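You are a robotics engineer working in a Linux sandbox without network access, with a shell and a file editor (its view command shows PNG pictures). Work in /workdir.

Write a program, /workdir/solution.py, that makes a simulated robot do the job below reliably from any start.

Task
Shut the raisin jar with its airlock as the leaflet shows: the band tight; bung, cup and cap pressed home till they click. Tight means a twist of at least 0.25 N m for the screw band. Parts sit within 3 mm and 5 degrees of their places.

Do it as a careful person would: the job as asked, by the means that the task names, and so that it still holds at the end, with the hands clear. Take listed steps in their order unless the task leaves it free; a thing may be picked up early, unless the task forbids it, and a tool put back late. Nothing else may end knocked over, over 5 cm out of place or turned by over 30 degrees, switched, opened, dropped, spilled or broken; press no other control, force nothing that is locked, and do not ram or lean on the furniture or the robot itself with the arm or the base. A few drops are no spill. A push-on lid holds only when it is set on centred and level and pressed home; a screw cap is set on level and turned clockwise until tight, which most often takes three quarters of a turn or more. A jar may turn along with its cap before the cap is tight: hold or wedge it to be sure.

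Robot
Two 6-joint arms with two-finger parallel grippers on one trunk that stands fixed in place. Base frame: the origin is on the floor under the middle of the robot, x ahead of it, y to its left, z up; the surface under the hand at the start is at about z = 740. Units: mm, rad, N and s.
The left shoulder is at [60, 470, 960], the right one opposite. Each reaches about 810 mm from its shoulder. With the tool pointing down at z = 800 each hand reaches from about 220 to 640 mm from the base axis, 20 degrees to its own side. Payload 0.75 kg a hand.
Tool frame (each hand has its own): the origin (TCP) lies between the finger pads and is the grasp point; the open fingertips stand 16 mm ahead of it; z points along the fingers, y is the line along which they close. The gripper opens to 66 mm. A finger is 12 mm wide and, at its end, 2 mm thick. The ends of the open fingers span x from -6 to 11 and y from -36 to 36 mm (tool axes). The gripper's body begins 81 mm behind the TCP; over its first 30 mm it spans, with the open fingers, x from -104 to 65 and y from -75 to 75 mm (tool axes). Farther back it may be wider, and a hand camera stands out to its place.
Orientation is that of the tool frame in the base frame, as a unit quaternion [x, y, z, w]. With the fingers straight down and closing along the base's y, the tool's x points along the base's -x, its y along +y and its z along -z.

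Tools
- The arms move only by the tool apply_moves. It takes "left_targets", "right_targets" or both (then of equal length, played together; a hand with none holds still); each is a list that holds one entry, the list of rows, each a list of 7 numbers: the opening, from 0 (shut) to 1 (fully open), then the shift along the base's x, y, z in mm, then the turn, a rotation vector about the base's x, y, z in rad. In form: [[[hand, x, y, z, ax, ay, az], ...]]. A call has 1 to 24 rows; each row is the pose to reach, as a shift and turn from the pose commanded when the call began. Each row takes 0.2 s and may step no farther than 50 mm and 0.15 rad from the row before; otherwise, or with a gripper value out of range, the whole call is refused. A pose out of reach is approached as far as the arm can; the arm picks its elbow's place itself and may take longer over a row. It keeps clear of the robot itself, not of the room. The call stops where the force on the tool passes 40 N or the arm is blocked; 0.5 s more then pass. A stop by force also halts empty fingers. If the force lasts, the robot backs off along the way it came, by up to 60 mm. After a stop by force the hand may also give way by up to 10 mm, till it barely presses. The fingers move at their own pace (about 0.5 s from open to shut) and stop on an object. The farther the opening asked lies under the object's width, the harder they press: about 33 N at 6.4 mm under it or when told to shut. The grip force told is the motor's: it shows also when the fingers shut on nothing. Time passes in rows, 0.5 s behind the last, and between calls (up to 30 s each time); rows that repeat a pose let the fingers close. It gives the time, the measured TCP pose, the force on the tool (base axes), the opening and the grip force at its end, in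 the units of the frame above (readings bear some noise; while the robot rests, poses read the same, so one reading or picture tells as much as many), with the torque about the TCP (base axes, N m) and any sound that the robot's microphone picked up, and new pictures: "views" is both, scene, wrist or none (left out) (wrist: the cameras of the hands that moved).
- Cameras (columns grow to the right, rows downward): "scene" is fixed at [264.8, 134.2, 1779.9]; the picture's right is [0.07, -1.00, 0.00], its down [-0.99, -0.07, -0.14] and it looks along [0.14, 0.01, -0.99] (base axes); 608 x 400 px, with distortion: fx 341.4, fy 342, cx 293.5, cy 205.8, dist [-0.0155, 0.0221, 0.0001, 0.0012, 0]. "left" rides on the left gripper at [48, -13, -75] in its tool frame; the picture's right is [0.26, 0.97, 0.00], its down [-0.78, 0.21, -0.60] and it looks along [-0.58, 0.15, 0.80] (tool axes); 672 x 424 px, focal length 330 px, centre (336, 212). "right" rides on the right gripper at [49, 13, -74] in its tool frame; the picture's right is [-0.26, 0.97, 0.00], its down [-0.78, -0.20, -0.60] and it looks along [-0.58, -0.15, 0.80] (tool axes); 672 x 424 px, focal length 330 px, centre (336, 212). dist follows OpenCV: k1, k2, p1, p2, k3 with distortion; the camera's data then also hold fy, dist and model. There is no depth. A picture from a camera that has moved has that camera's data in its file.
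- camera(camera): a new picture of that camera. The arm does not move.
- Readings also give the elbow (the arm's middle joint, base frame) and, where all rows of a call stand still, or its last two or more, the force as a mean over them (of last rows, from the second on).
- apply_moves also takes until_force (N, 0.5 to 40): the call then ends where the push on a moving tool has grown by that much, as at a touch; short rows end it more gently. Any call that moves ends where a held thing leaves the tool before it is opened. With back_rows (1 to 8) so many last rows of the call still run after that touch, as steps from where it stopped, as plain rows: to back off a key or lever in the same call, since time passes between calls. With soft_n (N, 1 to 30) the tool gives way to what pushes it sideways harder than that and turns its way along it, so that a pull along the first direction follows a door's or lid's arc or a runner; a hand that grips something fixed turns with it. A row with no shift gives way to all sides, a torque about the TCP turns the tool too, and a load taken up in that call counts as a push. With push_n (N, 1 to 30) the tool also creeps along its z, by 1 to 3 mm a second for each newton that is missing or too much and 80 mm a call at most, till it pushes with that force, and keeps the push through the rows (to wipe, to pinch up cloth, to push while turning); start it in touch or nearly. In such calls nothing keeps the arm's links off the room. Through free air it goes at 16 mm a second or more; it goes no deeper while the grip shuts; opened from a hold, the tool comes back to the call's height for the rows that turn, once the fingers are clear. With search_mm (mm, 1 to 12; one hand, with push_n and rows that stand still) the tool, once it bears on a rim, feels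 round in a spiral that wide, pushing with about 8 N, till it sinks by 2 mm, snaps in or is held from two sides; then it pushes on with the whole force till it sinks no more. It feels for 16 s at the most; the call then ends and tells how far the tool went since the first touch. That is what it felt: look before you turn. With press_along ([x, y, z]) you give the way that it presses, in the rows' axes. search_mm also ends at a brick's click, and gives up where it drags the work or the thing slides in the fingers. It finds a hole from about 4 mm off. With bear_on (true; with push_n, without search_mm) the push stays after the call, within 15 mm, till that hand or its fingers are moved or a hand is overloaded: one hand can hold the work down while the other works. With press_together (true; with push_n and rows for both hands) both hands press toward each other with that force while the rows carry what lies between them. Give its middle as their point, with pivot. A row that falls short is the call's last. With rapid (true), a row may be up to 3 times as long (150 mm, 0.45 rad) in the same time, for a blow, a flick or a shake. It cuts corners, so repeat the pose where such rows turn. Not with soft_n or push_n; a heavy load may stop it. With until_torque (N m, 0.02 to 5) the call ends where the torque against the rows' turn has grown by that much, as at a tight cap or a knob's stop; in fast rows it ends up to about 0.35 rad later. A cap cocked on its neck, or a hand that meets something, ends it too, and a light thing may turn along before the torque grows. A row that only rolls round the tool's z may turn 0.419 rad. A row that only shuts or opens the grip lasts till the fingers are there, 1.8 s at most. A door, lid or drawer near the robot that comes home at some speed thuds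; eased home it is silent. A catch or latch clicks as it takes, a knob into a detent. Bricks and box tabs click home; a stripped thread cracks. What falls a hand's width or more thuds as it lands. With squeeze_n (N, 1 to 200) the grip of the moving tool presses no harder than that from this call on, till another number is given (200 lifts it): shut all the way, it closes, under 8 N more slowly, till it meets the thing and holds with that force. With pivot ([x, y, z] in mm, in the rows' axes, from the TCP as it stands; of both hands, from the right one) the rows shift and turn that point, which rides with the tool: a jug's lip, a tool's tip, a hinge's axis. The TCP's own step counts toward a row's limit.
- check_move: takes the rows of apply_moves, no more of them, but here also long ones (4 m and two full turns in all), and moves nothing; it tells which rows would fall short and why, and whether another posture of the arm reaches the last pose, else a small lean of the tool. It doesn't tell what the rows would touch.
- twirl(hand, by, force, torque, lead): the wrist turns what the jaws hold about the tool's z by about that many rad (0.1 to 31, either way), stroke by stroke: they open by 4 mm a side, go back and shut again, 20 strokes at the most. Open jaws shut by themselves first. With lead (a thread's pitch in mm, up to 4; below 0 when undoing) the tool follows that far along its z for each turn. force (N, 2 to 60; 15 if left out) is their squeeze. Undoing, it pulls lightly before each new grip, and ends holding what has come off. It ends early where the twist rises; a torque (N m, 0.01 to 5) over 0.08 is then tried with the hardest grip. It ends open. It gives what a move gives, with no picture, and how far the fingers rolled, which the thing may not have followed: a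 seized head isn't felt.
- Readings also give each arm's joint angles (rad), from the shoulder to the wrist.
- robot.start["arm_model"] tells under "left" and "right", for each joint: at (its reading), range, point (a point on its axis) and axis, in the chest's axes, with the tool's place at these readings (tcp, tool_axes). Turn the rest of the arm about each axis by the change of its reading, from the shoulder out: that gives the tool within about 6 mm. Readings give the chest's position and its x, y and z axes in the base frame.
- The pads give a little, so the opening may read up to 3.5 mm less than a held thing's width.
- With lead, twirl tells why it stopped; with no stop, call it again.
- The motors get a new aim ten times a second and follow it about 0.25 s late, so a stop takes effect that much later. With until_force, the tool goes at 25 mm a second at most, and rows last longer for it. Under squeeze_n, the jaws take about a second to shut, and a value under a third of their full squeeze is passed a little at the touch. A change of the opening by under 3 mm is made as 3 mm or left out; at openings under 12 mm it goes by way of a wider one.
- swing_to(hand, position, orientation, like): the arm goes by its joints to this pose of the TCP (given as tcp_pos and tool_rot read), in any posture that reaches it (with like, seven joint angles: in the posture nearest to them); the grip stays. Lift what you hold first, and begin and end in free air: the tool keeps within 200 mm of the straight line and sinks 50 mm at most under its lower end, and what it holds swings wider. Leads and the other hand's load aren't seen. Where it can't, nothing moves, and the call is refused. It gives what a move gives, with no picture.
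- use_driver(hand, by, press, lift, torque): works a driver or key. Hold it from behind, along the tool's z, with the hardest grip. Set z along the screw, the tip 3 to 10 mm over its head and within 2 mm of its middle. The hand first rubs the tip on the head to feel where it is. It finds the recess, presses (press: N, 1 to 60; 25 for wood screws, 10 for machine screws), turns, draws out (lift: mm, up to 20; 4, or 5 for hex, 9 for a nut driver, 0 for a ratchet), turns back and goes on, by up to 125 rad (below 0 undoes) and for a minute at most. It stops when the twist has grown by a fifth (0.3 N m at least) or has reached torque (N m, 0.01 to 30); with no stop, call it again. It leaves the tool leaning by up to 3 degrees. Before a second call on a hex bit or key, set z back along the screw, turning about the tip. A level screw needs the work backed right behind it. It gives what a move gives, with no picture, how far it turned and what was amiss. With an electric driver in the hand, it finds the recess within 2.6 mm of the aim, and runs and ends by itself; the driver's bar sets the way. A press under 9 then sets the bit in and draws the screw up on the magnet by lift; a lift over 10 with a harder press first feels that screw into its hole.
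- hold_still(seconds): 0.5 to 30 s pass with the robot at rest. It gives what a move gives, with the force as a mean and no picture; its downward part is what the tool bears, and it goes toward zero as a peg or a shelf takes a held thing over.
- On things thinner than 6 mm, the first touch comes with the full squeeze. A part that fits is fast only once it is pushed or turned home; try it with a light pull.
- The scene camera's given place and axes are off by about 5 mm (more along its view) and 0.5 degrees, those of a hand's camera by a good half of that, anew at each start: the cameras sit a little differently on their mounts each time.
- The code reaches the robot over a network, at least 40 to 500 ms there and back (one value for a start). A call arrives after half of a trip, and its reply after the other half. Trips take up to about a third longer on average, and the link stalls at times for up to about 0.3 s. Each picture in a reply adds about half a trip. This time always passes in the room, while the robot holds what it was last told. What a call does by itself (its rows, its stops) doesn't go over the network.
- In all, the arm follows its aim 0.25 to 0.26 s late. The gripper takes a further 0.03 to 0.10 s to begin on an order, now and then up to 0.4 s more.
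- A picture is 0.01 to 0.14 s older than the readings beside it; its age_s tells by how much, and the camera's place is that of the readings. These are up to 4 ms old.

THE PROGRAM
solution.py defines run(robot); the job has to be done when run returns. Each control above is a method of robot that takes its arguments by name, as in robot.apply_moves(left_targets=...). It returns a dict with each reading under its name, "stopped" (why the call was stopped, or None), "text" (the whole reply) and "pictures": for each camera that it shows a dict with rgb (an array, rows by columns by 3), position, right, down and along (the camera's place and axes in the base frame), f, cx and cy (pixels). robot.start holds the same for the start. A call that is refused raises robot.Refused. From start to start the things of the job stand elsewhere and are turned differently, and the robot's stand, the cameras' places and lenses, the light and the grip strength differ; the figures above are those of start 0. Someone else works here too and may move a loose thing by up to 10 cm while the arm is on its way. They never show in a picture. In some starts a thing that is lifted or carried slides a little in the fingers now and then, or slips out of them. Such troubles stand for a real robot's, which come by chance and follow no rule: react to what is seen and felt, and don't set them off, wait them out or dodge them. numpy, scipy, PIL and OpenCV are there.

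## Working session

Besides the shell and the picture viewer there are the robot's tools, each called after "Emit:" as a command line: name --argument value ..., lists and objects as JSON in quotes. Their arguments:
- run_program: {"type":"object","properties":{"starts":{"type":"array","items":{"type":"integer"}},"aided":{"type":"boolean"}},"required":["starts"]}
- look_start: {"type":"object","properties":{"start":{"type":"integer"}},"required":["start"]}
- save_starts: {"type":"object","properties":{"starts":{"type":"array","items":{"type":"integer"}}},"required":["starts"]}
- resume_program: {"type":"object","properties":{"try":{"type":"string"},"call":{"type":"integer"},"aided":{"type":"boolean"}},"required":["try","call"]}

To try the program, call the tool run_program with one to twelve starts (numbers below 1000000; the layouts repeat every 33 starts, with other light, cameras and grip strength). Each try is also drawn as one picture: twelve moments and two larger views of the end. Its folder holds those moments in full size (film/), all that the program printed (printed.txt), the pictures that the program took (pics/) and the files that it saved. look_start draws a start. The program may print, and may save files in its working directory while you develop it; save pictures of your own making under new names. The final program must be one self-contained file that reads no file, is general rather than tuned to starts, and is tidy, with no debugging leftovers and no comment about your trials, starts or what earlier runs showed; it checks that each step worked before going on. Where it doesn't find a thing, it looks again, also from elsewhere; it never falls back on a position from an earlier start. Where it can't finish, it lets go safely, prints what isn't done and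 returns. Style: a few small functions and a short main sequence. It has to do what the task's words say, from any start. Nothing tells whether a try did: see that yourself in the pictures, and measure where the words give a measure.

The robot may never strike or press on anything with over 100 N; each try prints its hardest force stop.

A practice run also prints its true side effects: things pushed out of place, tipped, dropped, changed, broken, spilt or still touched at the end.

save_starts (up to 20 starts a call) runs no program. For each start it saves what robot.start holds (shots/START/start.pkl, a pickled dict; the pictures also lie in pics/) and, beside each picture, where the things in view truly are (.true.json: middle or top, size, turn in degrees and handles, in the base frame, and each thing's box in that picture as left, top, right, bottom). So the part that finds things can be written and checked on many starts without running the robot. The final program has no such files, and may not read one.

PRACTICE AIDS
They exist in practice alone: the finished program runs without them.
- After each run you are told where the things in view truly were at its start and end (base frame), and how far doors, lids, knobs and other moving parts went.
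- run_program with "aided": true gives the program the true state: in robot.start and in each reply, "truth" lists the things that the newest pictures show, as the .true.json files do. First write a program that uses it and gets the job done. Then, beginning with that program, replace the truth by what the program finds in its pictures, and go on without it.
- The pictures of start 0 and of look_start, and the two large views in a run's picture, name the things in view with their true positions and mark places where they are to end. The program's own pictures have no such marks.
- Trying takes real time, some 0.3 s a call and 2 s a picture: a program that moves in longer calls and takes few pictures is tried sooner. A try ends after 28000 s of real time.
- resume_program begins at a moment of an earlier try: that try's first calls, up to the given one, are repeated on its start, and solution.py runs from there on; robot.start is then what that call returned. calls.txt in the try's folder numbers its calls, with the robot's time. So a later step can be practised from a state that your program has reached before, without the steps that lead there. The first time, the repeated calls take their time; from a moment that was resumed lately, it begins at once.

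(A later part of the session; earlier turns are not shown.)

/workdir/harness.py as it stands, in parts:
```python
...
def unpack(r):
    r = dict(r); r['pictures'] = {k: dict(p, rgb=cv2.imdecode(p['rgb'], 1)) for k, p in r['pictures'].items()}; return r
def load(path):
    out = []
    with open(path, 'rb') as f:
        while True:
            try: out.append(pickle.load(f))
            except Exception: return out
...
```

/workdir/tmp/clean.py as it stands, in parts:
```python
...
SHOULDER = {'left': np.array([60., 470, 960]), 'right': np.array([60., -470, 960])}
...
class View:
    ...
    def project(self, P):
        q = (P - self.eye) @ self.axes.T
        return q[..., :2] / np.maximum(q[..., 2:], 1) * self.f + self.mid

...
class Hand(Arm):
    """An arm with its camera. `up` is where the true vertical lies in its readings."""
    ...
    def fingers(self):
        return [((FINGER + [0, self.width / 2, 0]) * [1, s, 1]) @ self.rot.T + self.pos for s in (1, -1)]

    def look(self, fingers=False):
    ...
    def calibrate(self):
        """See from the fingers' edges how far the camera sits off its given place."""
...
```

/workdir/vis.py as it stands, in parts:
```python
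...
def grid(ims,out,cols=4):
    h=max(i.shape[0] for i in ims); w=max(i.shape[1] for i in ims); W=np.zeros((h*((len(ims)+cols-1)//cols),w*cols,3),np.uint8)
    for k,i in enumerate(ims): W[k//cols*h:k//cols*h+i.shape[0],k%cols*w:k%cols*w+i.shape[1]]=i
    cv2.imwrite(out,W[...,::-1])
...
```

```bash
cd /workdir; for r in 017_start6 017_start0; do grep -E "SHOT|Trace|Error" runs/$r/out.txt | cut -d' ' -f3-; echo; done
```

```text
j0 +1 0.07 rad/tan/z [0.2 0.1 0.1] ax [-0.3  0.1] lag [-3.2  7.2 13.5 -1.8 -9.2 -0.2] 0.44
j0 -1 0.07 rad/tan/z [-0.1  0.2  0.1] ax [-0.4  0.1] lag [  4.5   6.6  15.9  -2.5 -10.5   0.2] 0.45
j0 +1 0.07 rad/tan/z [-0.3 -0.2  0.7] ax [0.2 0.3] lag [-1.3  7.6 14.6 -2.2 -4.7  0.4] 0.46
j0 -1 0.07 rad/tan/z [ 0.2 -0.1  0.5] ax [0.  0.3] lag [ 5.7  8.5 13.1 -3.4  0.5  0.7] 0.44
j0 +1 0.018 rad/tan/z [-0.4  0.1  0.4] ax [0.2 0.3] lag [-4.   7.6 15.4 -3.3 -3.3  3.4] 0.44
j0 +1 0.018 rad/tan/z [ 0.1  0.  -0.1] ax [-0.2  0.2] lag [-6.2  8.4 14.3 -3.5 -6.9  3. ] 0.45
j0 -1 0.07 rad/tan/z [0.  0.1 0.3] ax [-0.   0.2] lag [ 3.   8.2 15.  -1.4 -5.6 -2.2] 0.42
j0 +1 0.03 rad/tan/z [-0.3 -0.   0.5] ax [0.1 0.3] lag [-5.4  8.1 14.7 -0.9 -1.6 -0.2] 0.45
j0 +1 0.03 rad/tan/z [-0.1 -0.1  0.1] ax [-0.1  0.2] lag [-5.   9.2 14.2 -1.  -7.9 -0.1] 0.41
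j0 -1 0.07 rad/tan/z [0.1 0.1 0.2] ax [-0.3  0. ] lag [ 3.6 10.7 13.7 -1.6 -2.7 -0. ] 0.44
j0 +1 0.045 rad/tan/z [-0.2 -0.   0. ] ax [-0.1  0.3] lag [ -3.3  10.8  15.   -1.5 -10.4  -0.4] 0.45
j0 +1 0.045 rad/tan/z [-0.  -0.2  0.2] ax [-0.   0.3] lag [-3.5 11.4 14.2 -1.8 -4.5 -0.3] 0.42
j1 +1 0.07 rad/tan/z [-0.4 -0.3  0.8] ax [0.3 0.3] lag [-3.1  6.6 14.2 -2.1  0.8  2.5] 0.44
j1 -1 0.04 rad/tan/z [-0.7  0.   0.6] ax [0.1 0.3] lag [-3.  32.4 14.8 -2.3 -3.8  2.4] 0.41
j1 +1 0.07 rad/tan/z [-0.3  0.   0.2] ax [0.2 0.3] lag [-2.6  7.9 13.6  0.1 -3.5 -1.1] 0.42
j1 -1 0.04 rad/tan/z [-0.6  0.1  0.8] ax [0.3 0.4] lag [-2.2 32.9 13.2 -0.3 -7.8  0.4] 0.43
j2 +1 0.07 rad/tan/z [-0.6 -0.1  0.2] ax [0.  0.2] lag [-2.7 30.6  8.2 -1.2 -8.6 -0.5] 0.42
j2 -1 0.04 rad/tan/z [-0.7 -0.1  0.8] ax [0.3 0.4] lag [-2.1 31.1 26.1 -1.6 -7.1  1.2] 0.43
j2 +1 0.07 rad/tan/z [-0.6 -0.1  0.8] ax [0.3 0.3] lag [-2.1 29.9  3.8 -2.  -2.1  0.1] 0.42
j2 -1 0.04 rad/tan/z [-0.5 -0.   1.2] ax [0.3 0.4] lag [-1.7 29.8 22.9 -2.4 -3.9  1.5] 0.45
j3 +1 0.07 rad/tan/z [-1.   0.   0.7] ax [0.3 0.3] lag [-1.6 28.1 21.5 -1.5 -6.8  0.3] 0.41
j3 -1 0.07 rad/tan/z [-0.4 -0.1  0.6] ax [0.  0.3] lag [-1.8 28.3 15.9  2.1 -1.7 -0.5] 0.41
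j3 +1 0.07 rad/tan/z [-0.   0.2  0.1] ax [-0.2  0.2] lag [-1.7 28.8 13.9 -4.  -6.4 -1.9] 0.43
j3 -1 0.07 rad/tan/z [-0.3  0.   0.5] ax [0.1 0.4] lag [-1.4 27.5 15.3  4.7 -4.3 -1.7] 0.43
j4 +1 0.07 rad/tan/z [-0.5 -0.1  0.8] ax [0.3 0.4] lag [-1.5 27.  15.   2.4 -3.9 -1.8] 0.42
j4 -1 0.07 rad/tan/z [-0.3  0.1  0.2] ax [-0.2  0.2] lag [-1.7 26.3 15.2  1.3 -4.3 -1.9] 0.43
j4 +1 0.07 rad/tan/z [-0.6  0.1  0.6] ax [0.2 0.3] lag [-1.5 25.7 15.   0.6 -2.2 -1.7] 0.41
j4 -1 0.07 rad/tan/z [-0.2  0.4 -0. ] ax [-0.3  0.1] lag [-1.2 25.9 14.2 -0.5 -6.2 -1.3] 0.45
j5 +1 0.07 rad/tan/z [-0.6 -0.2  0.6] ax [0.2 0.4] lag [-1.6 24.5 15.7 -1.3 -8.8 -5.5] 0.42
j5 -1 0.07 rad/tan/z [-0.1  0.3  0.1] ax [-0.2  0.2] lag [-0.9 25.1 14.6 -1.3 -7.5  7.2] 0.44
j5 +1 0.07 rad/tan/z [-0.4 -0.2  0.8] ax [0.2 0.3] lag [-1.6 23.7 14.8 -1.2 -3.6 -9. ] 0.44
j5 -1 0.07 rad/tan/z [-0.1  0.   0.3] ax [-0.2  0.1] lag [-1.3 23.7 13.2 -1.6 -6.7  6.1] 0.43

j0 +1 0.07 rad/tan/z [ 0.2 -0.1  0. ] ax [-0.1  0.2] lag [ -5.3  24.6 -10.1   4.   11.4  -1.2] 0.35
j0 -1 0.07 rad/tan/z [ 0.1 -0.3  0.2] ax [-0.   0.2] lag [ 0.8 24.1 -9.4 -1.6 12.  -1.1] 0.38
j0 +1 0.07 rad/tan/z [ 0.1  0.1 -0.1] ax [-0.1  0.2] lag [-2.7 24.5 -2.   1.2  1.5 -1.7] 0.36
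j0 -1 0.07 rad/tan/z [0.1 0.1 0.2] ax [-0.   0.1] lag [ 0.4 24.3  7.   1.1  0.2 -1.9] 0.36
j0 +1 0.018 rad/tan/z [0.  0.2 0.3] ax [ 0.  -0.1] lag [-6.1 23.8 16.7 -2.2 -5.4 -1.9] 0.36
j0 +1 0.018 rad/tan/z [-0.1  0.2  0.3] ax [-0. -0.] lag [-4.3 22.7 18.6 -2.4 -8.2 -0.6] 0.34
j0 -1 0.07 rad/tan/z [0.2 0.1 0.5] ax [0.1 0.1] lag [ 2.5 23.3 16.1  0.7 -4.  -0.8] 0.35
j0 +1 0.03 rad/tan/z [-0.  -0.   0.6] ax [ 0.1 -0. ] lag [-1.5 22.5  9.1 -2.7  3.3 -0.5] 0.35
j0 +1 0.03 rad/tan/z [0.1 0.1 0.3] ax [-0.  0.] lag [-1.9 23.4  6.9 -2.3 -2.8  0.5] 0.35
j0 -1 0.07 rad/tan/z [0.1 0.1 0.2] ax [0.  0.2] lag [-0.2 23.4 -7.  -1.4 15.7  0.1] 0.35
j0 +1 0.045 rad/tan/z [0.3 0.1 0.5] ax [ 0.1 -0.1] lag [-3.7 25.9 -1.9  0.5  3.7 -0.1] 0.35
j0 +1 0.045 rad/tan/z [ 0.4 -0.   0.1] ax [-0.   0.2] lag [-1.5 25.2  0.3  1.3  3.  -1.5] 0.35
j1 +1 0.07 rad/tan/z [ 0.3 -0.2 -0.1] ax [-0.1  0.4] lag [-1.2  4.3 13.1 -0.1 -0.4 -1. ] 0.36
j1 -1 0.04 rad/tan/z [0.3 0.3 0.3] ax [-0.   0.2] lag [-1.3 41.7  7.8 -0.4 -3.8 -0.9] 0.38
j1 +1 0.07 rad/tan/z [-0.  -0.3 -0.2] ax [-0.   0.4] lag [-1.5 12.9  6.7  0.8  2.9 -1.3] 0.37
j1 -1 0.04 rad/tan/z [0.2 0.4 0.6] ax [0.1 0.1] lag [ -1.4  50.8 -10.1   0.9  18.9  -1.2] 0.35
j2 +1 0.07 rad/tan/z [0.  0.2 0.5] ax [0.1 0. ] lag [-1.7 33.8 10.3  0.8 -2.4 -1.6] 0.36
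j2 -1 0.04 rad/tan/z [0.  0.1 0.3] ax [0.  0.1] lag [-1.6 32.1 13.1  0.8  3.4 -1.2] 0.36
j2 +1 0.07 rad/tan/z [0.  0.  0.3] ax [-0.   0.1] lag [-1.6 30.7 -0.4 -0.2 -0.2 -1.4] 0.34
j2 -1 0.04 rad/tan/z [-0.   0.   0.4] ax [-0.   0.2] lag [-1.8 29.7 17.4  1.2 -0.3 -1.6] 0.37
j3 +1 0.07 rad/tan/z [0.2 0.  0.4] ax [0.  0.1] lag [-1.5 30.5 10.7 -3.4  0.4 -1.2] 0.35
j3 -1 0.07 rad/tan/z [0.1 0.3 0.5] ax [0. 0.] lag [-1.  30.  -3.8  2.9  4.5 -1.1] 0.37
j3 +1 0.07 rad/tan/z [0.2 0.3 0.2] ax [-0.   0.2] lag [-1.  29.8  0.4 -0.3  3.7 -0.4] 0.37
j3 -1 0.07 rad/tan/z [-0.   0.2  0.1] ax [-0.   0.2] lag [-1.3 28.7  3.2  5.5  3.7 -4.1] 0.36
j4 +1 0.07 rad/tan/z [0.1 0.3 0.4] ax [0.  0.1] lag [-1.3 28.8  4.7 -0.1  9.6 -4. ] 0.34
j4 -1 0.07 rad/tan/z [0.1 0.1 0.1] ax [0.  0.1] lag [-1.5 29.   3.6  0.5 -0.8 -4.4] 0.35
j4 +1 0.07 rad/tan/z [0.2 0.1 0.1] ax [-0.1  0.1] lag [-1.7 28.4  4.5  1.6  4.  -4.5] 0.36
j4 -1 0.07 rad/tan/z [0.1 0.2 0.1] ax [0.  0.2] lag [-1.5 27.9 11.3  1.2  1.  -4.3] 0.36
j5 +1 0.07 rad/tan/z [0.1 0.1 0.4] ax [0.  0.1] lag [-1.7 27.4  8.8 -2.   1.6 -4.1] 0.36
j5 -1 0.07 rad/tan/z [-0.   0.2  0.3] ax [-0.   0.1] lag [-1.5 26.6  9.9 -1.7  1.5  7.6] 0.34
j5 +1 0.07 rad/tan/z [0.2 0.2 0.4] ax [-0.   0.1] lag [-1.1 26.9  8.2 -2.1 -4.8 -8.3] 0.36
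j5 -1 0.07 rad/tan/z [ 0.2 -0.1  0.1] ax [-0.1  0.1] lag [-1.8 26.9  4.5  2.6  3.3  1.1] 0.37
```

```bash
cd /workdir; grep -h calibrate runs/01[67]_*/out.txt; cat > c5.py <<'E'
import harness,glob,sys
exec(open('tmp/clean.py').read())
from vis import grid
class R:
    pass
ims=[]
for f in ['017_start0','017_start6','016_start5']:
    T=harness.load(f'runs/{f}/tape.pkl'); r=R(); r.start=harness.unpack(T[0][2]); H={s:Hand(r,s) for s in SHOULDER}; w={s:66 for s in SHOULDER}; n={s:0 for s in SHOULDER}
    for i,(name,k,rep) in enumerate(T):
        for s in w: w[s]=rep.get(s+'_gripper_width',w[s])
        for s in SHOULDER:
            if s in rep['pictures'] and n[s]<4:
                n[s]+=1; h=H[s]; h.width=w[s]; h.askew=np.zeros(3); r.camera=lambda camera:harness.unpack(rep); ok=h.calibrate(); print(f,i,s,w[s],ok,h.askew.round(1))
                if n[s]==2:
                    v=h.look(True); im=v.rgb.copy()
                    for F in h.fingers():
                        for a,b in ((0,1),(1,2),(3,4)): cv2.line(im,*[tuple(np.int32(v.project(F[j])*16)) for j in (a,b)],(255,0,255),1,cv2.LINE_AA,4)
                    ims.append(im[::-1,::-1])
grid([cv2.resize(i,None,fx=.75,fy=.75) for i in ims],'tmp/s.png',2)
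E
python3 c5.py
```

```text
[2] calibrate left True [-0.9  0.7 -2.2]
[4] calibrate right True [-0.6 -0.9 -7.1]
[2] calibrate left True [-2.2 -0.2  0.5]
[4] calibrate right True [-3.8  0.5  3. ]
[2] calibrate left True [ 2.2  0.3 -3. ]
[4] calibrate right True [-0.1 -0.8  3.8]
[2] calibrate left True [-2.3  3.9  3.3]
[4] calibrate right True [-0.5  1.6 -0.6]
[2] calibrate left True [-0.9  0.7 -2.2]
[4] calibrate right True [-0.6 -0.9 -7.1]
[2] calibrate left True [-2.3  3.9  3.3]
[4] calibrate right True [-0.5  1.6 -0.6]
017_start0 0 left 65.9 True [-0.9  0.7 -2.2]
017_start0 0 right 65.9 True [-0.6 -0.9 -7. ]
017_start0 2 left 65.9 True [-0.9  0.7 -2.2]
017_start0 4 right 65.9 True [-0.6 -0.9 -7.1]
017_start0 11 right 65.9 True [-0.6 -0.9 -7.1]
017_start0 13 right 65.9 True [-0.6 -0.9 -7.1]
017_start6 0 left 65.9 True [-2.3  3.9  3.3]
017_start6 0 right 65.9 True [-0.6  1.6 -0.5]
017_start6 2 left 65.9 True [-2.3  3.9  3.3]
017_start6 4 right 65.9 True [-0.5  1.6 -0.6]
017_start6 10 right 65.9 True [-0.6  1.6 -0.6]
017_start6 12 right 65.9 True [-0.6  1.6 -0.5]
016_start5 0 left 66.0 True [ 2.2  0.2 -3.3]
016_start5 0 right 66.0 True [-0.1 -0.7  4. ]
016_start5 2 left 66.0 True [ 2.2  0.3 -3. ]
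016_start5 4 right 66.0 True [-0.1 -0.8  3.8]
016_start5 10 left 66.0 True [ 2.1  0.4 -2.6]
016_start5 19 left 66.0 True [ 2.1  0.4 -2.6]
```

View /workdir/tmp/s.png

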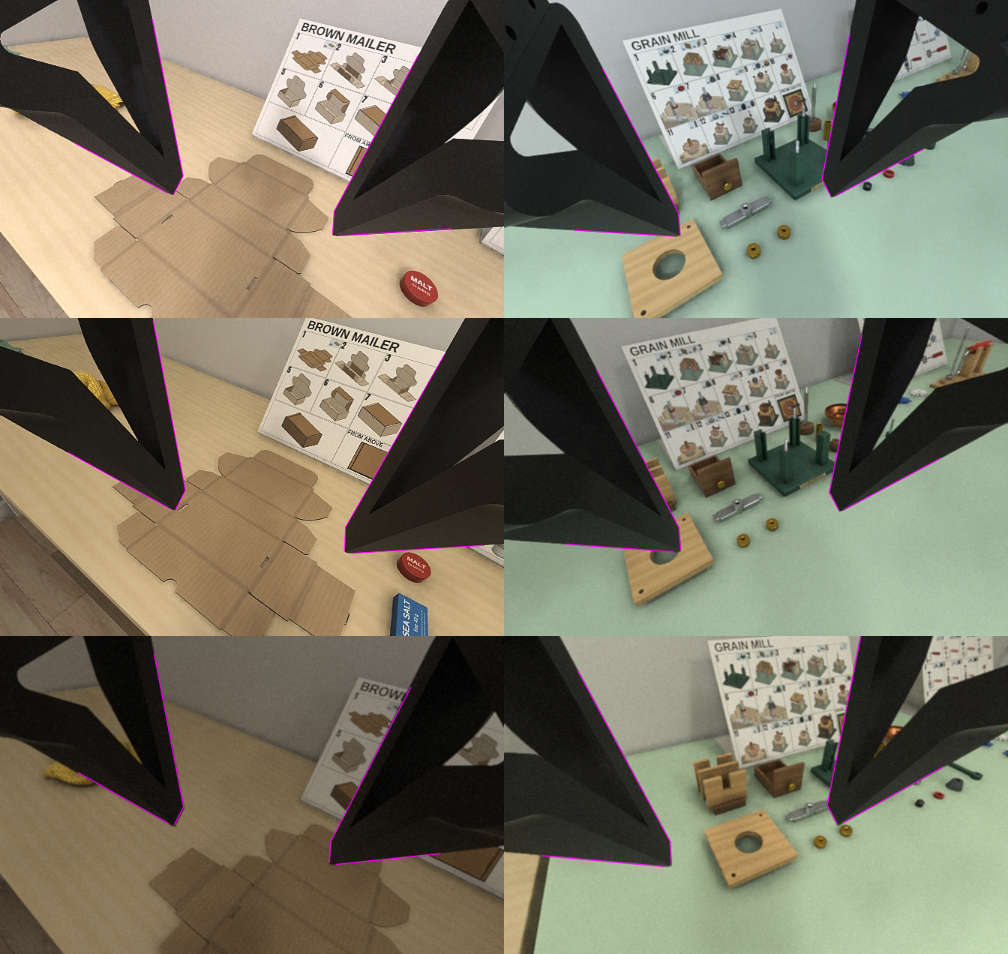

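```bash
cd /workdir && ls && cat build.sh && wc -l src/*.py
```

```text
__pycache__
ba.py
ba2.py
ba3.py
build.sh
c1.py
c2.py
c3.py
c4.py
c5.py
ex1.py
ex2.py
ex3.py
ex4.py
ex5.py
fing.py
fing2.py
harness.py
kin.py
lay.py
lib0.py
off.py
old
pics
replay.py
runs
sheet.py
shots
show.py
solution.py
src
start0
t1.py
t2.py
t3.py
t4.py
t5.py
t6.py
t7.py
t8.py
t9.py
tmp
vis.py
#!/bin/bash
# build.sh final | dev | resume RUN CALL
cd /workdir; cat src/[a-z]_*.py > tmp/clean.py; cp tmp/clean.py solution.py
[ "$1" = final ] && exit
[ -f src/zz.py ] && cat src/zz.py >> solution.py
R=None; [ "$1" = resume ] && R="('$2', $3)"
cat >> solution.py <<F


import sys; sys.path.insert(0, '/workdir')
import harness
_run = run
def run(robot): harness.drive(globals(), _run, robot, $R)
F
  140 src/a_motion.py
   24 src/b_parts.py
   45 src/c_view.py
   41 src/d_find.py
  109 src/e_fit.py
   44 src/f_hand.py
   67 src/g_plan.py
   73 src/h_bench.py
  144 src/i_grasp.py
  191 src/j_steps.py
   22 src/zz.py
  900 total
```

```bash
cd /workdir && cat src/a_motion.py src/b_parts.py src/c_view.py
```

```text
from collections import namedtuple
from functools import partial

import cv2
import numpy as np
from scipy.spatial import cKDTree
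from scipy.spatial.transform import Rotation as Rot

UP = np.array([0., 0, 1])
TABLE = 740.
SHOULDER = {'left': np.array([60., 470, 960]), 'right': np.array([60., -470, 960])}
UPPER, FORE, HAND = np.hypot(60, 300), 300., 200.
JAWS = 66.


def unit(v):
    v = np.asarray(v, float)
    return v / np.maximum(np.linalg.norm(v, axis=-1, keepdims=True), 1e-9)


def turn(vector):
    return Rot.from_rotvec(vector).as_matrix()


def rotvec(R):
    return Rot.from_matrix(R).as_rotvec()


def rz(a):
    c, s = np.cos(a), np.sin(a)
    return np.array([[c, -s, 0], [s, c, 0], [0, 0, 1]])


def ry(a):
    c, s = np.cos(a), np.sin(a)
    return np.array([[c, 0, s], [0, 1, 0], [-s, 0, c]])


def between(a, b):
    """The shortest rotation that takes direction a to direction b."""
    return turn(unit(np.cross(a, b)) * np.arccos(np.clip(a @ b, -1, 1)))


def tool_rot(heading, tilt=0.):
    """Fingers down, leaning out along the heading by tilt, with the camera behind them."""
    return rz(heading) @ ry(np.pi - tilt)


def bearing(side, p):
    return np.arctan2(p[1] - SHOULDER[side][1], p[0] - SHOULDER[side][0])


def fk(side, q):
    fore = rz(q[0]) @ ry(q[1] + q[2])
    R = fore @ rz(q[3]) @ ry(q[4]) @ rz(q[5])
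    return SHOULDER[side] + UPPER * (rz(q[0]) @ ry(q[1]))[:, 2] + FORE * fore[:, 2] + HAND * R[:, 2], R


def ik(side, p, R):
    w = p - HAND * R[:, 2] - SHOULDER[side]
    bend = np.arccos(np.clip((w @ w - UPPER ** 2 - FORE ** 2) / (2 * UPPER * FORE), -1, 1))
    waist = np.arctan2(w[1], w[0])
    lift = np.arctan2(np.hypot(w[0], w[1]), w[2]) - np.arctan2(FORE * np.sin(bend), UPPER + FORE * np.cos(bend))
    M = (rz(waist) @ ry(lift + bend)).T @ R
    s = 1 if M[0, 2] >= 0 else -1
    return np.array([waist, lift, bend, np.arctan2(s * M[1, 2], s * M[0, 2]),
                     s * np.arccos(np.clip(M[2, 2], -1, 1)), np.arctan2(s * M[2, 1], -s * M[2, 0])])


class Arm:
    """One arm. `pos` and `rot` are read from it, `aim` is the pose it was last told to take."""
    RUN_UP = np.array([.018, .038, .025, .022, -.022, .022])
    STIFFNESS = np.array([150e3, 216e3, 200e3, 60e3, 89e3, 20e3])

    def __init__(self, robot, side):
        self.robot, self.side, self.opening = robot, side, 1.
        self.lag = np.array([-.005, .008, .006, -.003, .003, -.003])
        self.note(robot.start)
        self.aim = self.pos, self.rot

    def note(self, reply):
        self.reply = reply
        self.pos = np.array(reply[self.side + '_tcp_pos'])
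        self.rot = Rot.from_quat(reply[self.side + '_tool_rot']).as_matrix()
        self.width = reply[self.side + '_gripper_width']
        self.force = np.array(reply[self.side + '_force'])
        return reply

    def play(self, poses, **how):
        (p0, R0), before = self.aim, self.pos
        rows = [[self.opening, *map(float, p - p0), *map(float, rotvec(R @ R0.T))] for p, R in poses]
        reply = self.note(self.robot.apply_moves(**{self.side + '_targets': [rows]}, **how))
        self.aim = poses[-1]
        if "row's line" in (reply['stopped'] or ''):
            way = unit(poses[-1][0] - p0)
            self.aim = p0 + way * ((self.pos - before) @ way), R0
        elif reply['stopped']:
            self.aim = self.pos, self.rot
        return reply

    def follow(self, poses, step=40., **how):
        path = [self.aim]
        for p, R in poses:
            p0, R0 = path[-1]
            swing = rotvec(R @ R0.T)
            n = int(max(np.linalg.norm(p - p0) / step, np.linalg.norm(swing) / .14)) + 1
            path += [(p0 + (p - p0) * i / n, turn(swing * i / n) @ R0) for i in range(1, n + 1)]
        for i in range(1, len(path), 24):
            reply = self.play(path[i:i + 24], **how)
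            if reply['stopped']:
                break
        return reply

    def shift(self, by, **how):
        return self.follow([(self.aim[0] + by, self.aim[1])], **how)

    def jaws(self, width, **how):
        self.opening = float(np.clip(width / JAWS, 0, 1))
        return self.play([self.aim], **how)

    def swing(self, p, R):
        self.note(self.robot.swing_to(hand=self.side, position=list(map(float, p)), orientation=Rot.from_matrix(R).as_quat().tolist()))
        self.aim = p, R

    def settle(self, p, R, within=.8, tries=3):
        """Come down to a pose with every joint running the same way each time, so that its friction cancels."""
        for _ in range(tries):
            q = ik(self.side, p, R) - self.lag
            above = fk(self.side, q - self.RUN_UP)
            reply = self.follow([above, above, fk(self.side, q - .4 * self.RUN_UP), fk(self.side, q)])
            self.lag = ik(self.side, self.pos, self.rot) - q
            if np.linalg.norm((p - self.pos) * [1, 1, .4]) < within:
                break
        return reply

    def pressing(self, p, R, force):
        """The aim with which the soft joints push with this force when the tool is held at p, R."""
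        q = ik(self.side, p, R)
        levers = np.array([(fk(self.side, q + 1e-4 * e)[0] - fk(self.side, q)[0]) * 1e4 for e in np.eye(6)])
        return fk(self.side, q + levers @ force / self.STIFFNESS)


Pose = namedtuple('Pose', 'pos axis quality', defaults=(UP, 0.))
Shape = namedtuple('Shape', 'tubes rings domes', defaults=([], []))
Part = namedtuple('Part', 'radius height colour patches tubes seat', defaults=([], 0.))
PARTS = {
    'jar': Part(40, 100, (-.64, .02, .09), [(28, 80), (30, 40)]),
    'weight': Part(21, 23, (-.12, -.32, .12), [(8, 11), (16, 10)], [(0, 20.8, .5, 10.4), (0, 7.8, 11, 22.5)], 92),
    'seal': Part(27, 9, (-.29, .41, -.3), [(23, 8)], [(19.4, 22.1, .7, 6), (19.1, 26.7, 6, 9.3)], 112),
    'disc': Part(27, 14, (.18, -.08, .16), [(17, 9), (23, 8)], [(8.6, 18.5, .6, 6), (8, 26.9, 6.1, 9.1), (9.1, 13, 9.2, 21.1)], 115),
    'band': Part(31, 21, (-.41, .06, -.36), [(25.5, 20), (27, 12)], [(28, 30.4, -.3, 18), (19.8, 30.1, 17.8, 21)], 106.5),
    'bung': Part(13, 19, (-.87, -.07, .17), [(8, 15), (5, 8)], [(4.3, 7.7, 1.2, 10.5), (5.5, 12.9, 10.7, 19.3)], 125.5),
    'cup': Part(38, 28, (.04, -.125, .2), [(9, 16)], [(0, 3.4, 1, 12), (0, 6.5, 12, 18), (0, 16, 25, 48), (13.5, 16, 48, 76)], 133),
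    'bell': Part(10, 30, (-.28, -.66, .55), [(5, 24), (5, 10)], [(0, 9.6, .4, 29.5)], 165),
    'cap': Part(19.5, 12, (-.5, .78, .13), [(6, 11), (14, 9)], [(0, 19.2, .3, 11.8)], 200),
    'block': Part(24, 20, (-.5, .16, -.05), [(10, 20), (19, 12)], [(4.1, 23.9, .4, 20)])}
GLASS = [[(40.3, 40), (40.4, 84), (38, 90.5), (34.2, 98.3)], [(37.4, 40), (37.6, 83), (31, 96.5)]]


def jar_shape(mounted):
    """The jar with the parts that are on it."""
    tubes = [(ri, ro, lo + PARTS[n].seat, hi + PARTS[n].seat) for n in mounted if n not in ('weight', 'bell') for ri, ro, lo, hi in PARTS[n].tubes]
    mouth, raisins = [(23.2, 118, 1.9)], [(12.9, 92, np.pi), (15.8, 91.5, np.pi)]
    return Shape(tubes, [] if tubes else mouth if mounted else mouth + raisins, GLASS)


class View:
    """One picture and the camera that took it."""

    def __init__(self, picture, shift=0.):
        self.rgb, self.f, self.mid = picture['rgb'], picture['f'], np.array([picture['cx'], picture['cy']]) - .5
        if 'dist' in picture:
            lens = [np.array([[self.f, 0, self.mid[0]], [0, fy, self.mid[1]], [0, 0, 1]]) for fy in (picture['fy'], self.f)]
            self.rgb = cv2.undistort(self.rgb, lens[0], np.array(picture['dist']), None, lens[1])
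        self.axes = Rot.from_matrix([picture['right'], picture['down'], picture['along']]).as_matrix()
        self.eye = np.array(picture['position']) + shift
        self.log = cv2.GaussianBlur(np.log(self.rgb.astype(np.float32) + 20), (0, 0), .8)
        gx, gy = cv2.Sobel(self.log, -1, 1, 0, scale=1 / 8), cv2.Sobel(self.log, -1, 0, 1, scale=1 / 8)
        self.edges = cv2.GaussianBlur(np.dstack([(gx * gx - gy * gy).sum(2), (2 * gx * gy).sum(2)]), (0, 0), .8)
        self.open = np.zeros(self.rgb.shape[:2], np.uint8)
        self.open[4:-4, 4:-4] = 1
        self.solids = []

    def project(self, P):
        q = (P - self.eye) @ self.axes.T
        return q[..., :2] / np.maximum(q[..., 2:], 1) * self.f + self.mid

    def ray(self, pixel):
        return unit(np.r_[(pixel - self.mid) / self.f, 1] @ self.axes)

    def at(self, image, pixels):
        u = np.clip(np.rint(pixels), 0, np.array(image.shape[1::-1]) - 1).astype(int)
        return image[u[..., 1], u[..., 0]]

    def cover(self, P):
        hull = cv2.convexHull(np.int32(self.project(P)))
        cv2.fillConvexPoly(self.open, hull, 0)
        cv2.polylines(self.open, [hull], True, 0, 7)

    def tints(self):
        """Each pixel's brightness, redness and blueness against the table's."""
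        pixels = self.project(table_grid((330, 620), (-200, 330), 6))
        d = self.log - np.median(self.at(self.log, pixels)[self.at(self.open, pixels) > 0], 0)
        return np.dstack([d.mean(2), d[..., 0] - d[..., 1], d[..., 2] - d[..., 1]])


def table_grid(xs, ys, step):
    x, y = np.meshgrid(np.arange(*xs, step), np.arange(*ys, step))
    return np.stack([x, y, np.full(x.shape, TABLE)], -1).reshape(-1, 3)
```

```bash
cd /workdir && cat src/d_find.py src/e_fit.py src/f_hand.py src/g_plan.py
```

```text
def circle(r, z=0., n=16):
    a = np.linspace(0, 2 * np.pi, n, endpoint=False)
    return np.c_[r * np.cos(a), r * np.sin(a), np.full(n, z)]


def likeness(tints, colour):
    spread = np.r_[.25, .04 + .17 * np.abs(colour[1:]) + .05 * np.hypot(*colour[1:])]
    return np.exp(-.5 * (((tints - colour) / spread) ** 2).sum(2))


def bare(tints):
    """How much each pixel looks like the bare table, lit or in shade."""
    return likeness(np.dstack([tints[..., 0] / 2, tints[..., 1:]]), np.zeros(3))


def spot(view, name, places):
    """Which of these places on the table looks most like the part: (score, its middle's place, its stem's heading)."""
    part, tints = PARTS[name], view.tints()
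    like, table = likeness(tints, np.array(part.colour)) * view.open, np.where(view.open, bare(tints), .5)
    places = places[view.at(view.open, view.project(places + UP * part.height / 2)) > 0]
    seen = lambda image, offsets: view.at(image, view.project(places[:, None] + offsets)).mean(1)
    inside = np.vstack([circle(r, z) for r, z in part.patches])
    if len(places) == 0:
        return 0., None, 0.
    places = places[np.argsort(-seen(like, inside))[:3000]]
    best = 0., None, 0.
    for heading in np.radians(np.arange(0, 360, 12)) if name == 'cup' else [0.]:
        rings = [circle(part.radius + gap) for gap in (3.5, 8)]
        if name == 'cup':
            inside, rings = CUP_INSIDE @ rz(heading).T, [(CUP_AROUND * grow) @ rz(heading).T for grow in (1, 1.2)]
        behind = UP * part.height * (unit((places - view.eye) * [1, 1, 0]) @ unit(rings[0]).T > .1)[..., None]
        score = seen(like, inside) * (1 - seen(like, rings[0] + behind)) ** 2 * (.1 + seen(table, rings[1] + behind))
        if score.max() > best[0]:
            best = score.max(), places[score.argmax()], heading
    return best


CUP_INSIDE = np.array([(x, y, 16) for x in (-33, -22, -3, 8) for y in (-11, 0, 11)] + [(x, 0, 16) for x in (18, 23, 28, 33)])
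CUP_AROUND = np.array([(x, s * y, 0) for x, y in ((-42, 5), (-42, 13), (-33, 20), (-18, 20), (-3, 20), (11, 20), (24, 13), (33, 10), (43, 3)) for s in (-1, 1)])


def hidden(P, eye, tubes, pose, grow=-.15):
    """Which points the tubes hide from the eye."""
    z0, dz = (eye - pose.pos) @ pose.axis, (P - eye) @ pose.axis + 1e-9
    a, d = eye - pose.pos - z0 * pose.axis, P - eye - dz[:, None] * pose.axis
    nearest, out = -(d @ a) / ((d * d).sum(1) + 1e-9), np.zeros(len(P), bool)
    radius = lambda t: np.linalg.norm(a + d * t[:, None], axis=1)
    for inner, outer, low, high in tubes:
        t0, t1 = np.sort([(low - grow - z0) / dz, (high + grow - z0) / dz], 0)
        t0, t1 = np.maximum(t0, 0), np.minimum(t1, 1)
        out |= (t0 < t1) & (radius(np.clip(nearest, t0, t1)) < outer + grow) & (np.maximum(radius(t0), radius(t1)) > inner - grow)
    return out


def outline(view, shape, pose, gap=1.6):
    """The points of a round thing's edges that the camera sees, and the edges' directions there."""
    height = (view.eye - pose.pos) @ pose.axis
    near = view.eye - pose.pos - height * pose.axis
    distance, near = np.linalg.norm(near), unit(near)
    across, P, T = np.cross(pose.axis, near), [], []

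    def add(r, z, a, upright=False):
        r, z, a = (v[:, None] for v in np.broadcast_arrays(r, z, a))
        P.append(pose.pos + z * pose.axis + r * (np.cos(a) * near + np.sin(a) * across))
        T.append(pose.axis + 0 * a if upright else np.cos(a) * across - np.sin(a) * near)

    for r, z, span in shape.rings + [(r, z, np.pi) for ri, ro, lo, hi in shape.tubes for r, z in ((ro, hi), (ro, lo), (ri, hi))]:
        add(r, z, np.linspace(-span, span, int(2 * span * r / gap), endpoint=False))
    for r, lo, hi in [tube[1:] for tube in shape.tubes] + [(*dome[0], dome[1][1]) for dome in shape.domes]:
        for side in (1, -1) if distance > 1.2 * r else ():
            add(r, np.arange(lo + gap, hi - gap / 2, 1.5 * gap), side * np.arccos(r / distance), True)
    for dome in map(np.array, shape.domes):
        a = np.linspace(-np.pi, np.pi, int(240 / gap))
        i = ((dome[:, :1] - distance * np.cos(a)) / (height - dome[:, 1:])).argmax(0)
        add(*dome[i[i > 0]].T, a[i > 0])
    P, T = np.vstack(P), np.vstack(T)
    keep = ~hidden(P, view.eye, shape.tubes, pose) & (view.at(view.open, view.project(P)) > 0)
    for tubes, other in view.solids:
        keep &= ~hidden(P, view.eye, tubes, other, 1.)
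    return P[keep], T[keep]


def normals(view, P, T):
    u = view.project(P)
    return u, unit(view.project(P + .05 * T) - u) @ [[0, 1], [-1, 0]]


def search(view, P, T, guess, reach, lean):
    """The pose within reach and lean of the guess that lays its edge points best on the picture's edges."""
    n, middle = normals(view, P, T)[1], P.mean(0)
    doubled = np.float32(np.c_[n[:, 0] ** 2 - n[:, 1] ** 2, 2 * n[:, 0] * n[:, 1]])
    pixel, best = np.linalg.norm(middle - view.eye) / view.f, (-1, None)
    steps = np.arange(-int(reach / pixel / 2), int(reach / pixel / 2) + 1)
    grid = 2 * np.stack(np.meshgrid(steps, steps), -1).reshape(-1, 1, 2)
    tilts = [np.zeros(3)] + [t for r in np.arange(.04, 1.5 * lean, .06) for t in circle(r, n=6) @ between(UP, guess.axis).T]
    for tilt in tilts:
        for depth in steps[steps % 4 == 0] * 2 * pixel:
            deeper = middle + depth * unit(middle - view.eye)
            u = view.project(deeper + (P - middle) @ turn(tilt).T) + grid
            e = np.sqrt(np.maximum((view.at(view.edges, u) * doubled).sum(-1), 0))
            score = (e / (e + .03) * view.at(view.open, u)).mean(1)
            score -= .015 * (((grid[:, 0] * pixel) ** 2).sum(1) + depth ** 2) / (reach + 1) ** 2 + .005 * (tilt @ tilt) / lean ** 2
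            if score.max() > best[0]:
                ray = view.ray(view.project(middle) + grid[score.argmax(), 0])
                moved = view.eye + ray * np.linalg.norm(deeper - view.eye)
                best = score.max(), Pose(moved + turn(tilt) @ (guess.pos - middle), turn(tilt) @ guess.axis)
    return best[1]


def nearest_edge(view, u, n, reach):
    """How far along each normal the nearest clear edge lies, and how clear it is."""
    along = np.arange(-2 * reach - 1, 2 * reach + 1.1, .5)
    at = np.float32(u[:, None] + n[:, None] * along[:, None])
    colours = cv2.remap(view.log, at[..., 0], at[..., 1], cv2.INTER_LINEAR, borderMode=cv2.BORDER_REPLICATE)
    e, along = np.linalg.norm(colours[:, 2:] - colours[:, :-2], axis=2), along[2:-2]
    a, b, c = e[:, :-2], e[:, 1:-1], e[:, 2:]
    i = (((b >= a) & (b >= c)) * b / (b + .05) * np.exp(-.5 * (along / reach) ** 2)).argmax(1)
    a, b, c = (v[np.arange(len(u)), i] for v in (a, b, c))
    return along[i] + .25 * np.clip((a - c) / (a - 2 * b + c - 1e-9), -1, 1), b * b / (b * b + .03 ** 2)


def align(view, edges, guess, reach, off, lean):
    """Fit a thing's edges(pose) to the picture. The guess is good to about `off` mm and `lean` rad."""
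    P, T = edges(guess)
    if len(P) < 15:
        return guess._replace(quality=0.)
    pose = search(view, P[::len(P) // 130 + 1], T[::len(P) // 130 + 1], guess, reach, lean)
    middle = P.mean(0)
    lever, prior = (middle - guess.pos) @ guess.axis, np.diag([7 / off ** 2] * 3 + [7 / lean ** 2] * 3)
    for window in (4, 3, 2.5, 2, 2, 1.5, 1.5, 1.2, 1.2):
        P, T = edges(pose)
        if len(P) < 15:
            return guess._replace(quality=0.)
        (u, n), middle = normals(view, P, T), pose.pos + lever * pose.axis
        d, clear = nearest_edge(view, u, n, window)
        moves = [*np.eye(3), *(np.cross(e, P - middle) for e in np.eye(3))]
        J = np.array([((view.project(P + 1e-3 * m) - u) * n).sum(1) * 1e3 for m in moves]).T
        back, x = np.r_[guess.pos + lever * guess.axis - middle, np.cross(pose.axis, guess.axis)], np.zeros(6)
        for _ in range(4):
            w = clear * view.at(view.open, u) / (1 + ((d - J @ x) * 2.5 / window) ** 2) ** 2
            x = np.linalg.solve(J.T @ (J * w[:, None]) + prior, J.T @ (w * d) + prior @ back)
        axis = turn(x[3:]) @ pose.axis
        pose = Pose(middle + x[:3] - lever * axis, axis, w.mean())
    return pose


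def fit(view, shape, guess, reach, off=20., lean=.03):
    return align(view, lambda pose: outline(view, shape, pose), guess, reach, off, lean)


FINGER = np.array([[7.5, 0, 16], [-2.2, 0, 16], [-22.2, 5.5, -41], [7.5, 2.6, 16], [15.2, 18, -21],
                   [34, 5.5, -41], [34, 30, -41], [-22, 30, -41], [10, 8, -55]])


class Hand(Arm):
    """An arm with its camera. `up` is where the true vertical lies in its readings."""

    def __init__(self, robot, side):
        super().__init__(robot, side)
        view = View(robot.start['pictures'][side])
        self.mount = self.rot.T @ (view.eye - self.pos), view.axes @ self.rot
        self.askew, self.up, self.held = np.zeros(3), UP, None

    def fingers(self):
        return [((FINGER + [0, self.width / 2, 0]) * [1, s, 1]) @ self.rot.T + self.pos for s in (1, -1)]

    def look(self, fingers=False):
        view = View(self.robot.camera(camera=self.side)['pictures'][self.side])
        self.rot = view.axes.T @ self.mount[1]
        self.pos = view.eye - self.rot @ self.mount[0]
        view.eye = view.eye + self.rot @ self.askew
        for finger in [] if fingers else self.fingers():
            view.cover(finger[[0, 1, 2, 3, 4, 5, 7]])
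            view.cover(finger[[2, 4, 5, 6, 7, 8]])
        return view

    def calibrate(self):
        """See from the fingers' edges how far the camera sits off its given place."""
        view = self.look(fingers=True)
        lines = [(f[a], f[b], t) for f in self.fingers() for a, b, ts in (
            (0, 1, np.linspace(.2, .8, 10)), (1, 2, np.linspace(.04, .9, 30)), (3, 4, np.linspace(.05, .6, 20))) for t in ts]
        P, T = np.array([a + (b - a) * t for a, b, t in lines]), unit([b - a for a, b, t in lines])
        found = align(view, lambda pose: (P + pose.pos - self.pos, T), Pose(self.pos), 9, 20., 1e-5)
        if found.quality > .4:
            self.askew = self.askew + self.rot.T @ (self.pos - found.pos)
        return found.quality > .4

    def local(self, pose):
        return pose._replace(pos=self.rot.T @ (pose.pos - self.pos), axis=self.rot.T @ pose.axis)

    def world(self, pose):
        return pose._replace(pos=self.pos + self.rot @ pose.pos, axis=self.rot @ pose.axis)


def box(x0, x1, y0, y1, z0, z1):
    axes = [np.linspace(a, b, int((b - a) / 16) + 2) for a, b in ((x0, x1), (y0, y1), (z0, z1))]
    P = np.stack(np.meshgrid(*axes), -1).reshape(-1, 3)
    return P[((P == P.min(0)) | (P == P.max(0))).any(1)]


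BODY = np.vstack([box(-35, 35, -75, 75, -125, -76), box(-104, -35, -35, 35, -125, -80),
                  box(35, 70, -36, 36, -125, -68), box(-40, 40, -40, 40, -240, -125)])
FINGER_HULL = np.array([(x, y, z) for z, back, front, out in (
    (16, -2, 8, 2.6), (8, -5, 9, 6), (0, -8, 11, 9.3), (-10, -11, 13, 13.5), (-21, -15, 16, 18),
    (-41, -23, 34, 30), (-58, -25, 34, 36), (-76, -25, 34, 42)) for x in (back, (back + front) / 2, front) for y in (0, out)])


def reachable(side, p, R):
    q = ik(side, p, R)
    return q[2] > .42 and q[1] < 1.4 and abs(q[3]) < 1.45 and .2 < abs(q[4]) < 1.75 and abs(q[5]) < 2.9


def clearance(side, p, R, width, posts):
    """The least gap between the arm and the upright posts (x, y, radius, top), the table, or a leaflet leaning behind."""
    q = ik(side, p, R)
    elbow, wrist = SHOULDER[side] + UPPER * (rz(q[0]) @ ry(q[1]))[:, 2], p - HAND * R[:, 2]
    finger, body = FINGER_HULL + [0, width / 2, 0], BODY @ R.T + p
    P = np.vstack([finger @ R.T + p, (finger * [1, -1, 1]) @ R.T + p, body, np.linspace(wrist, elbow, 12)])
    aside = np.hypot(P[:, :1] - posts[:, 0], P[:, 1:2] - posts[:, 1]) - posts[:, 2]
    gaps = np.maximum(aside, P[:, 2:] - posts[:, 3]).min(1)
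    gaps[-12:] -= 45
    behind = max(580, p[0] + 25) + .72 * (body[:, 2] - TABLE) - body[:, 0]
    return min(gaps.min(), body[:, 2].min() - TABLE, behind.min() + 10)


def pose_cost(side, p, R, width, posts):
    """How awkward this tool pose is; infinite where it or the way down to it is out of reach or blocked."""
    if not (reachable(side, p, R) and reachable(side, p + UP * 50, R)):
        return np.inf
    gap, q = clearance(side, p, R, width, posts), ik(side, p, R)
    return max(0, 16 - gap) ** 2 * .05 + .3 * abs(q[5]) + .5 * abs(q[3]) + 3 * max(0, .6 - q[2]) if gap > 3 else np.inf


def raised(side, p, R, z):
    """The pose over p at height z or more, leaning outward as far as the arm's reach asks."""
    p = np.r_[p[:2], max(z, p[2])]
    across = rz(bearing(side, p))[:, 1]
    for lean in np.arange(0, 1.3, .05):
        leaning = turn(-lean * across) @ R
        if ik(side, p, leaning)[2] > .4:
            break
    return p, leaning


def sweep(side, a, b):
    """Poses from a to b with the joints turning evenly."""
    qa, qb = ik(side, *a), ik(side, *b)
    n = int(np.max(abs(qb - qa) / [.06, .06, .1, .13, .13, .13])) + 1
    return [fk(side, q) for q in np.linspace(qa, qb, n + 1)]


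def travel(hand, p, R, posts):
    """Go to a pose by the lowest way that passes well over everything."""
    for z in np.arange(TABLE + 70, 1100, 25):
        path = sweep(hand.side, raised(hand.side, *hand.aim, z), raised(hand.side, p, R, z))
        if all(clearance(hand.side, *pose, JAWS, posts) > 55 for pose in path):
            break
    if hand.follow(path + [(p + UP * 15, R)])['stopped']:
        raise Setback('the arm was stopped on its way')
```

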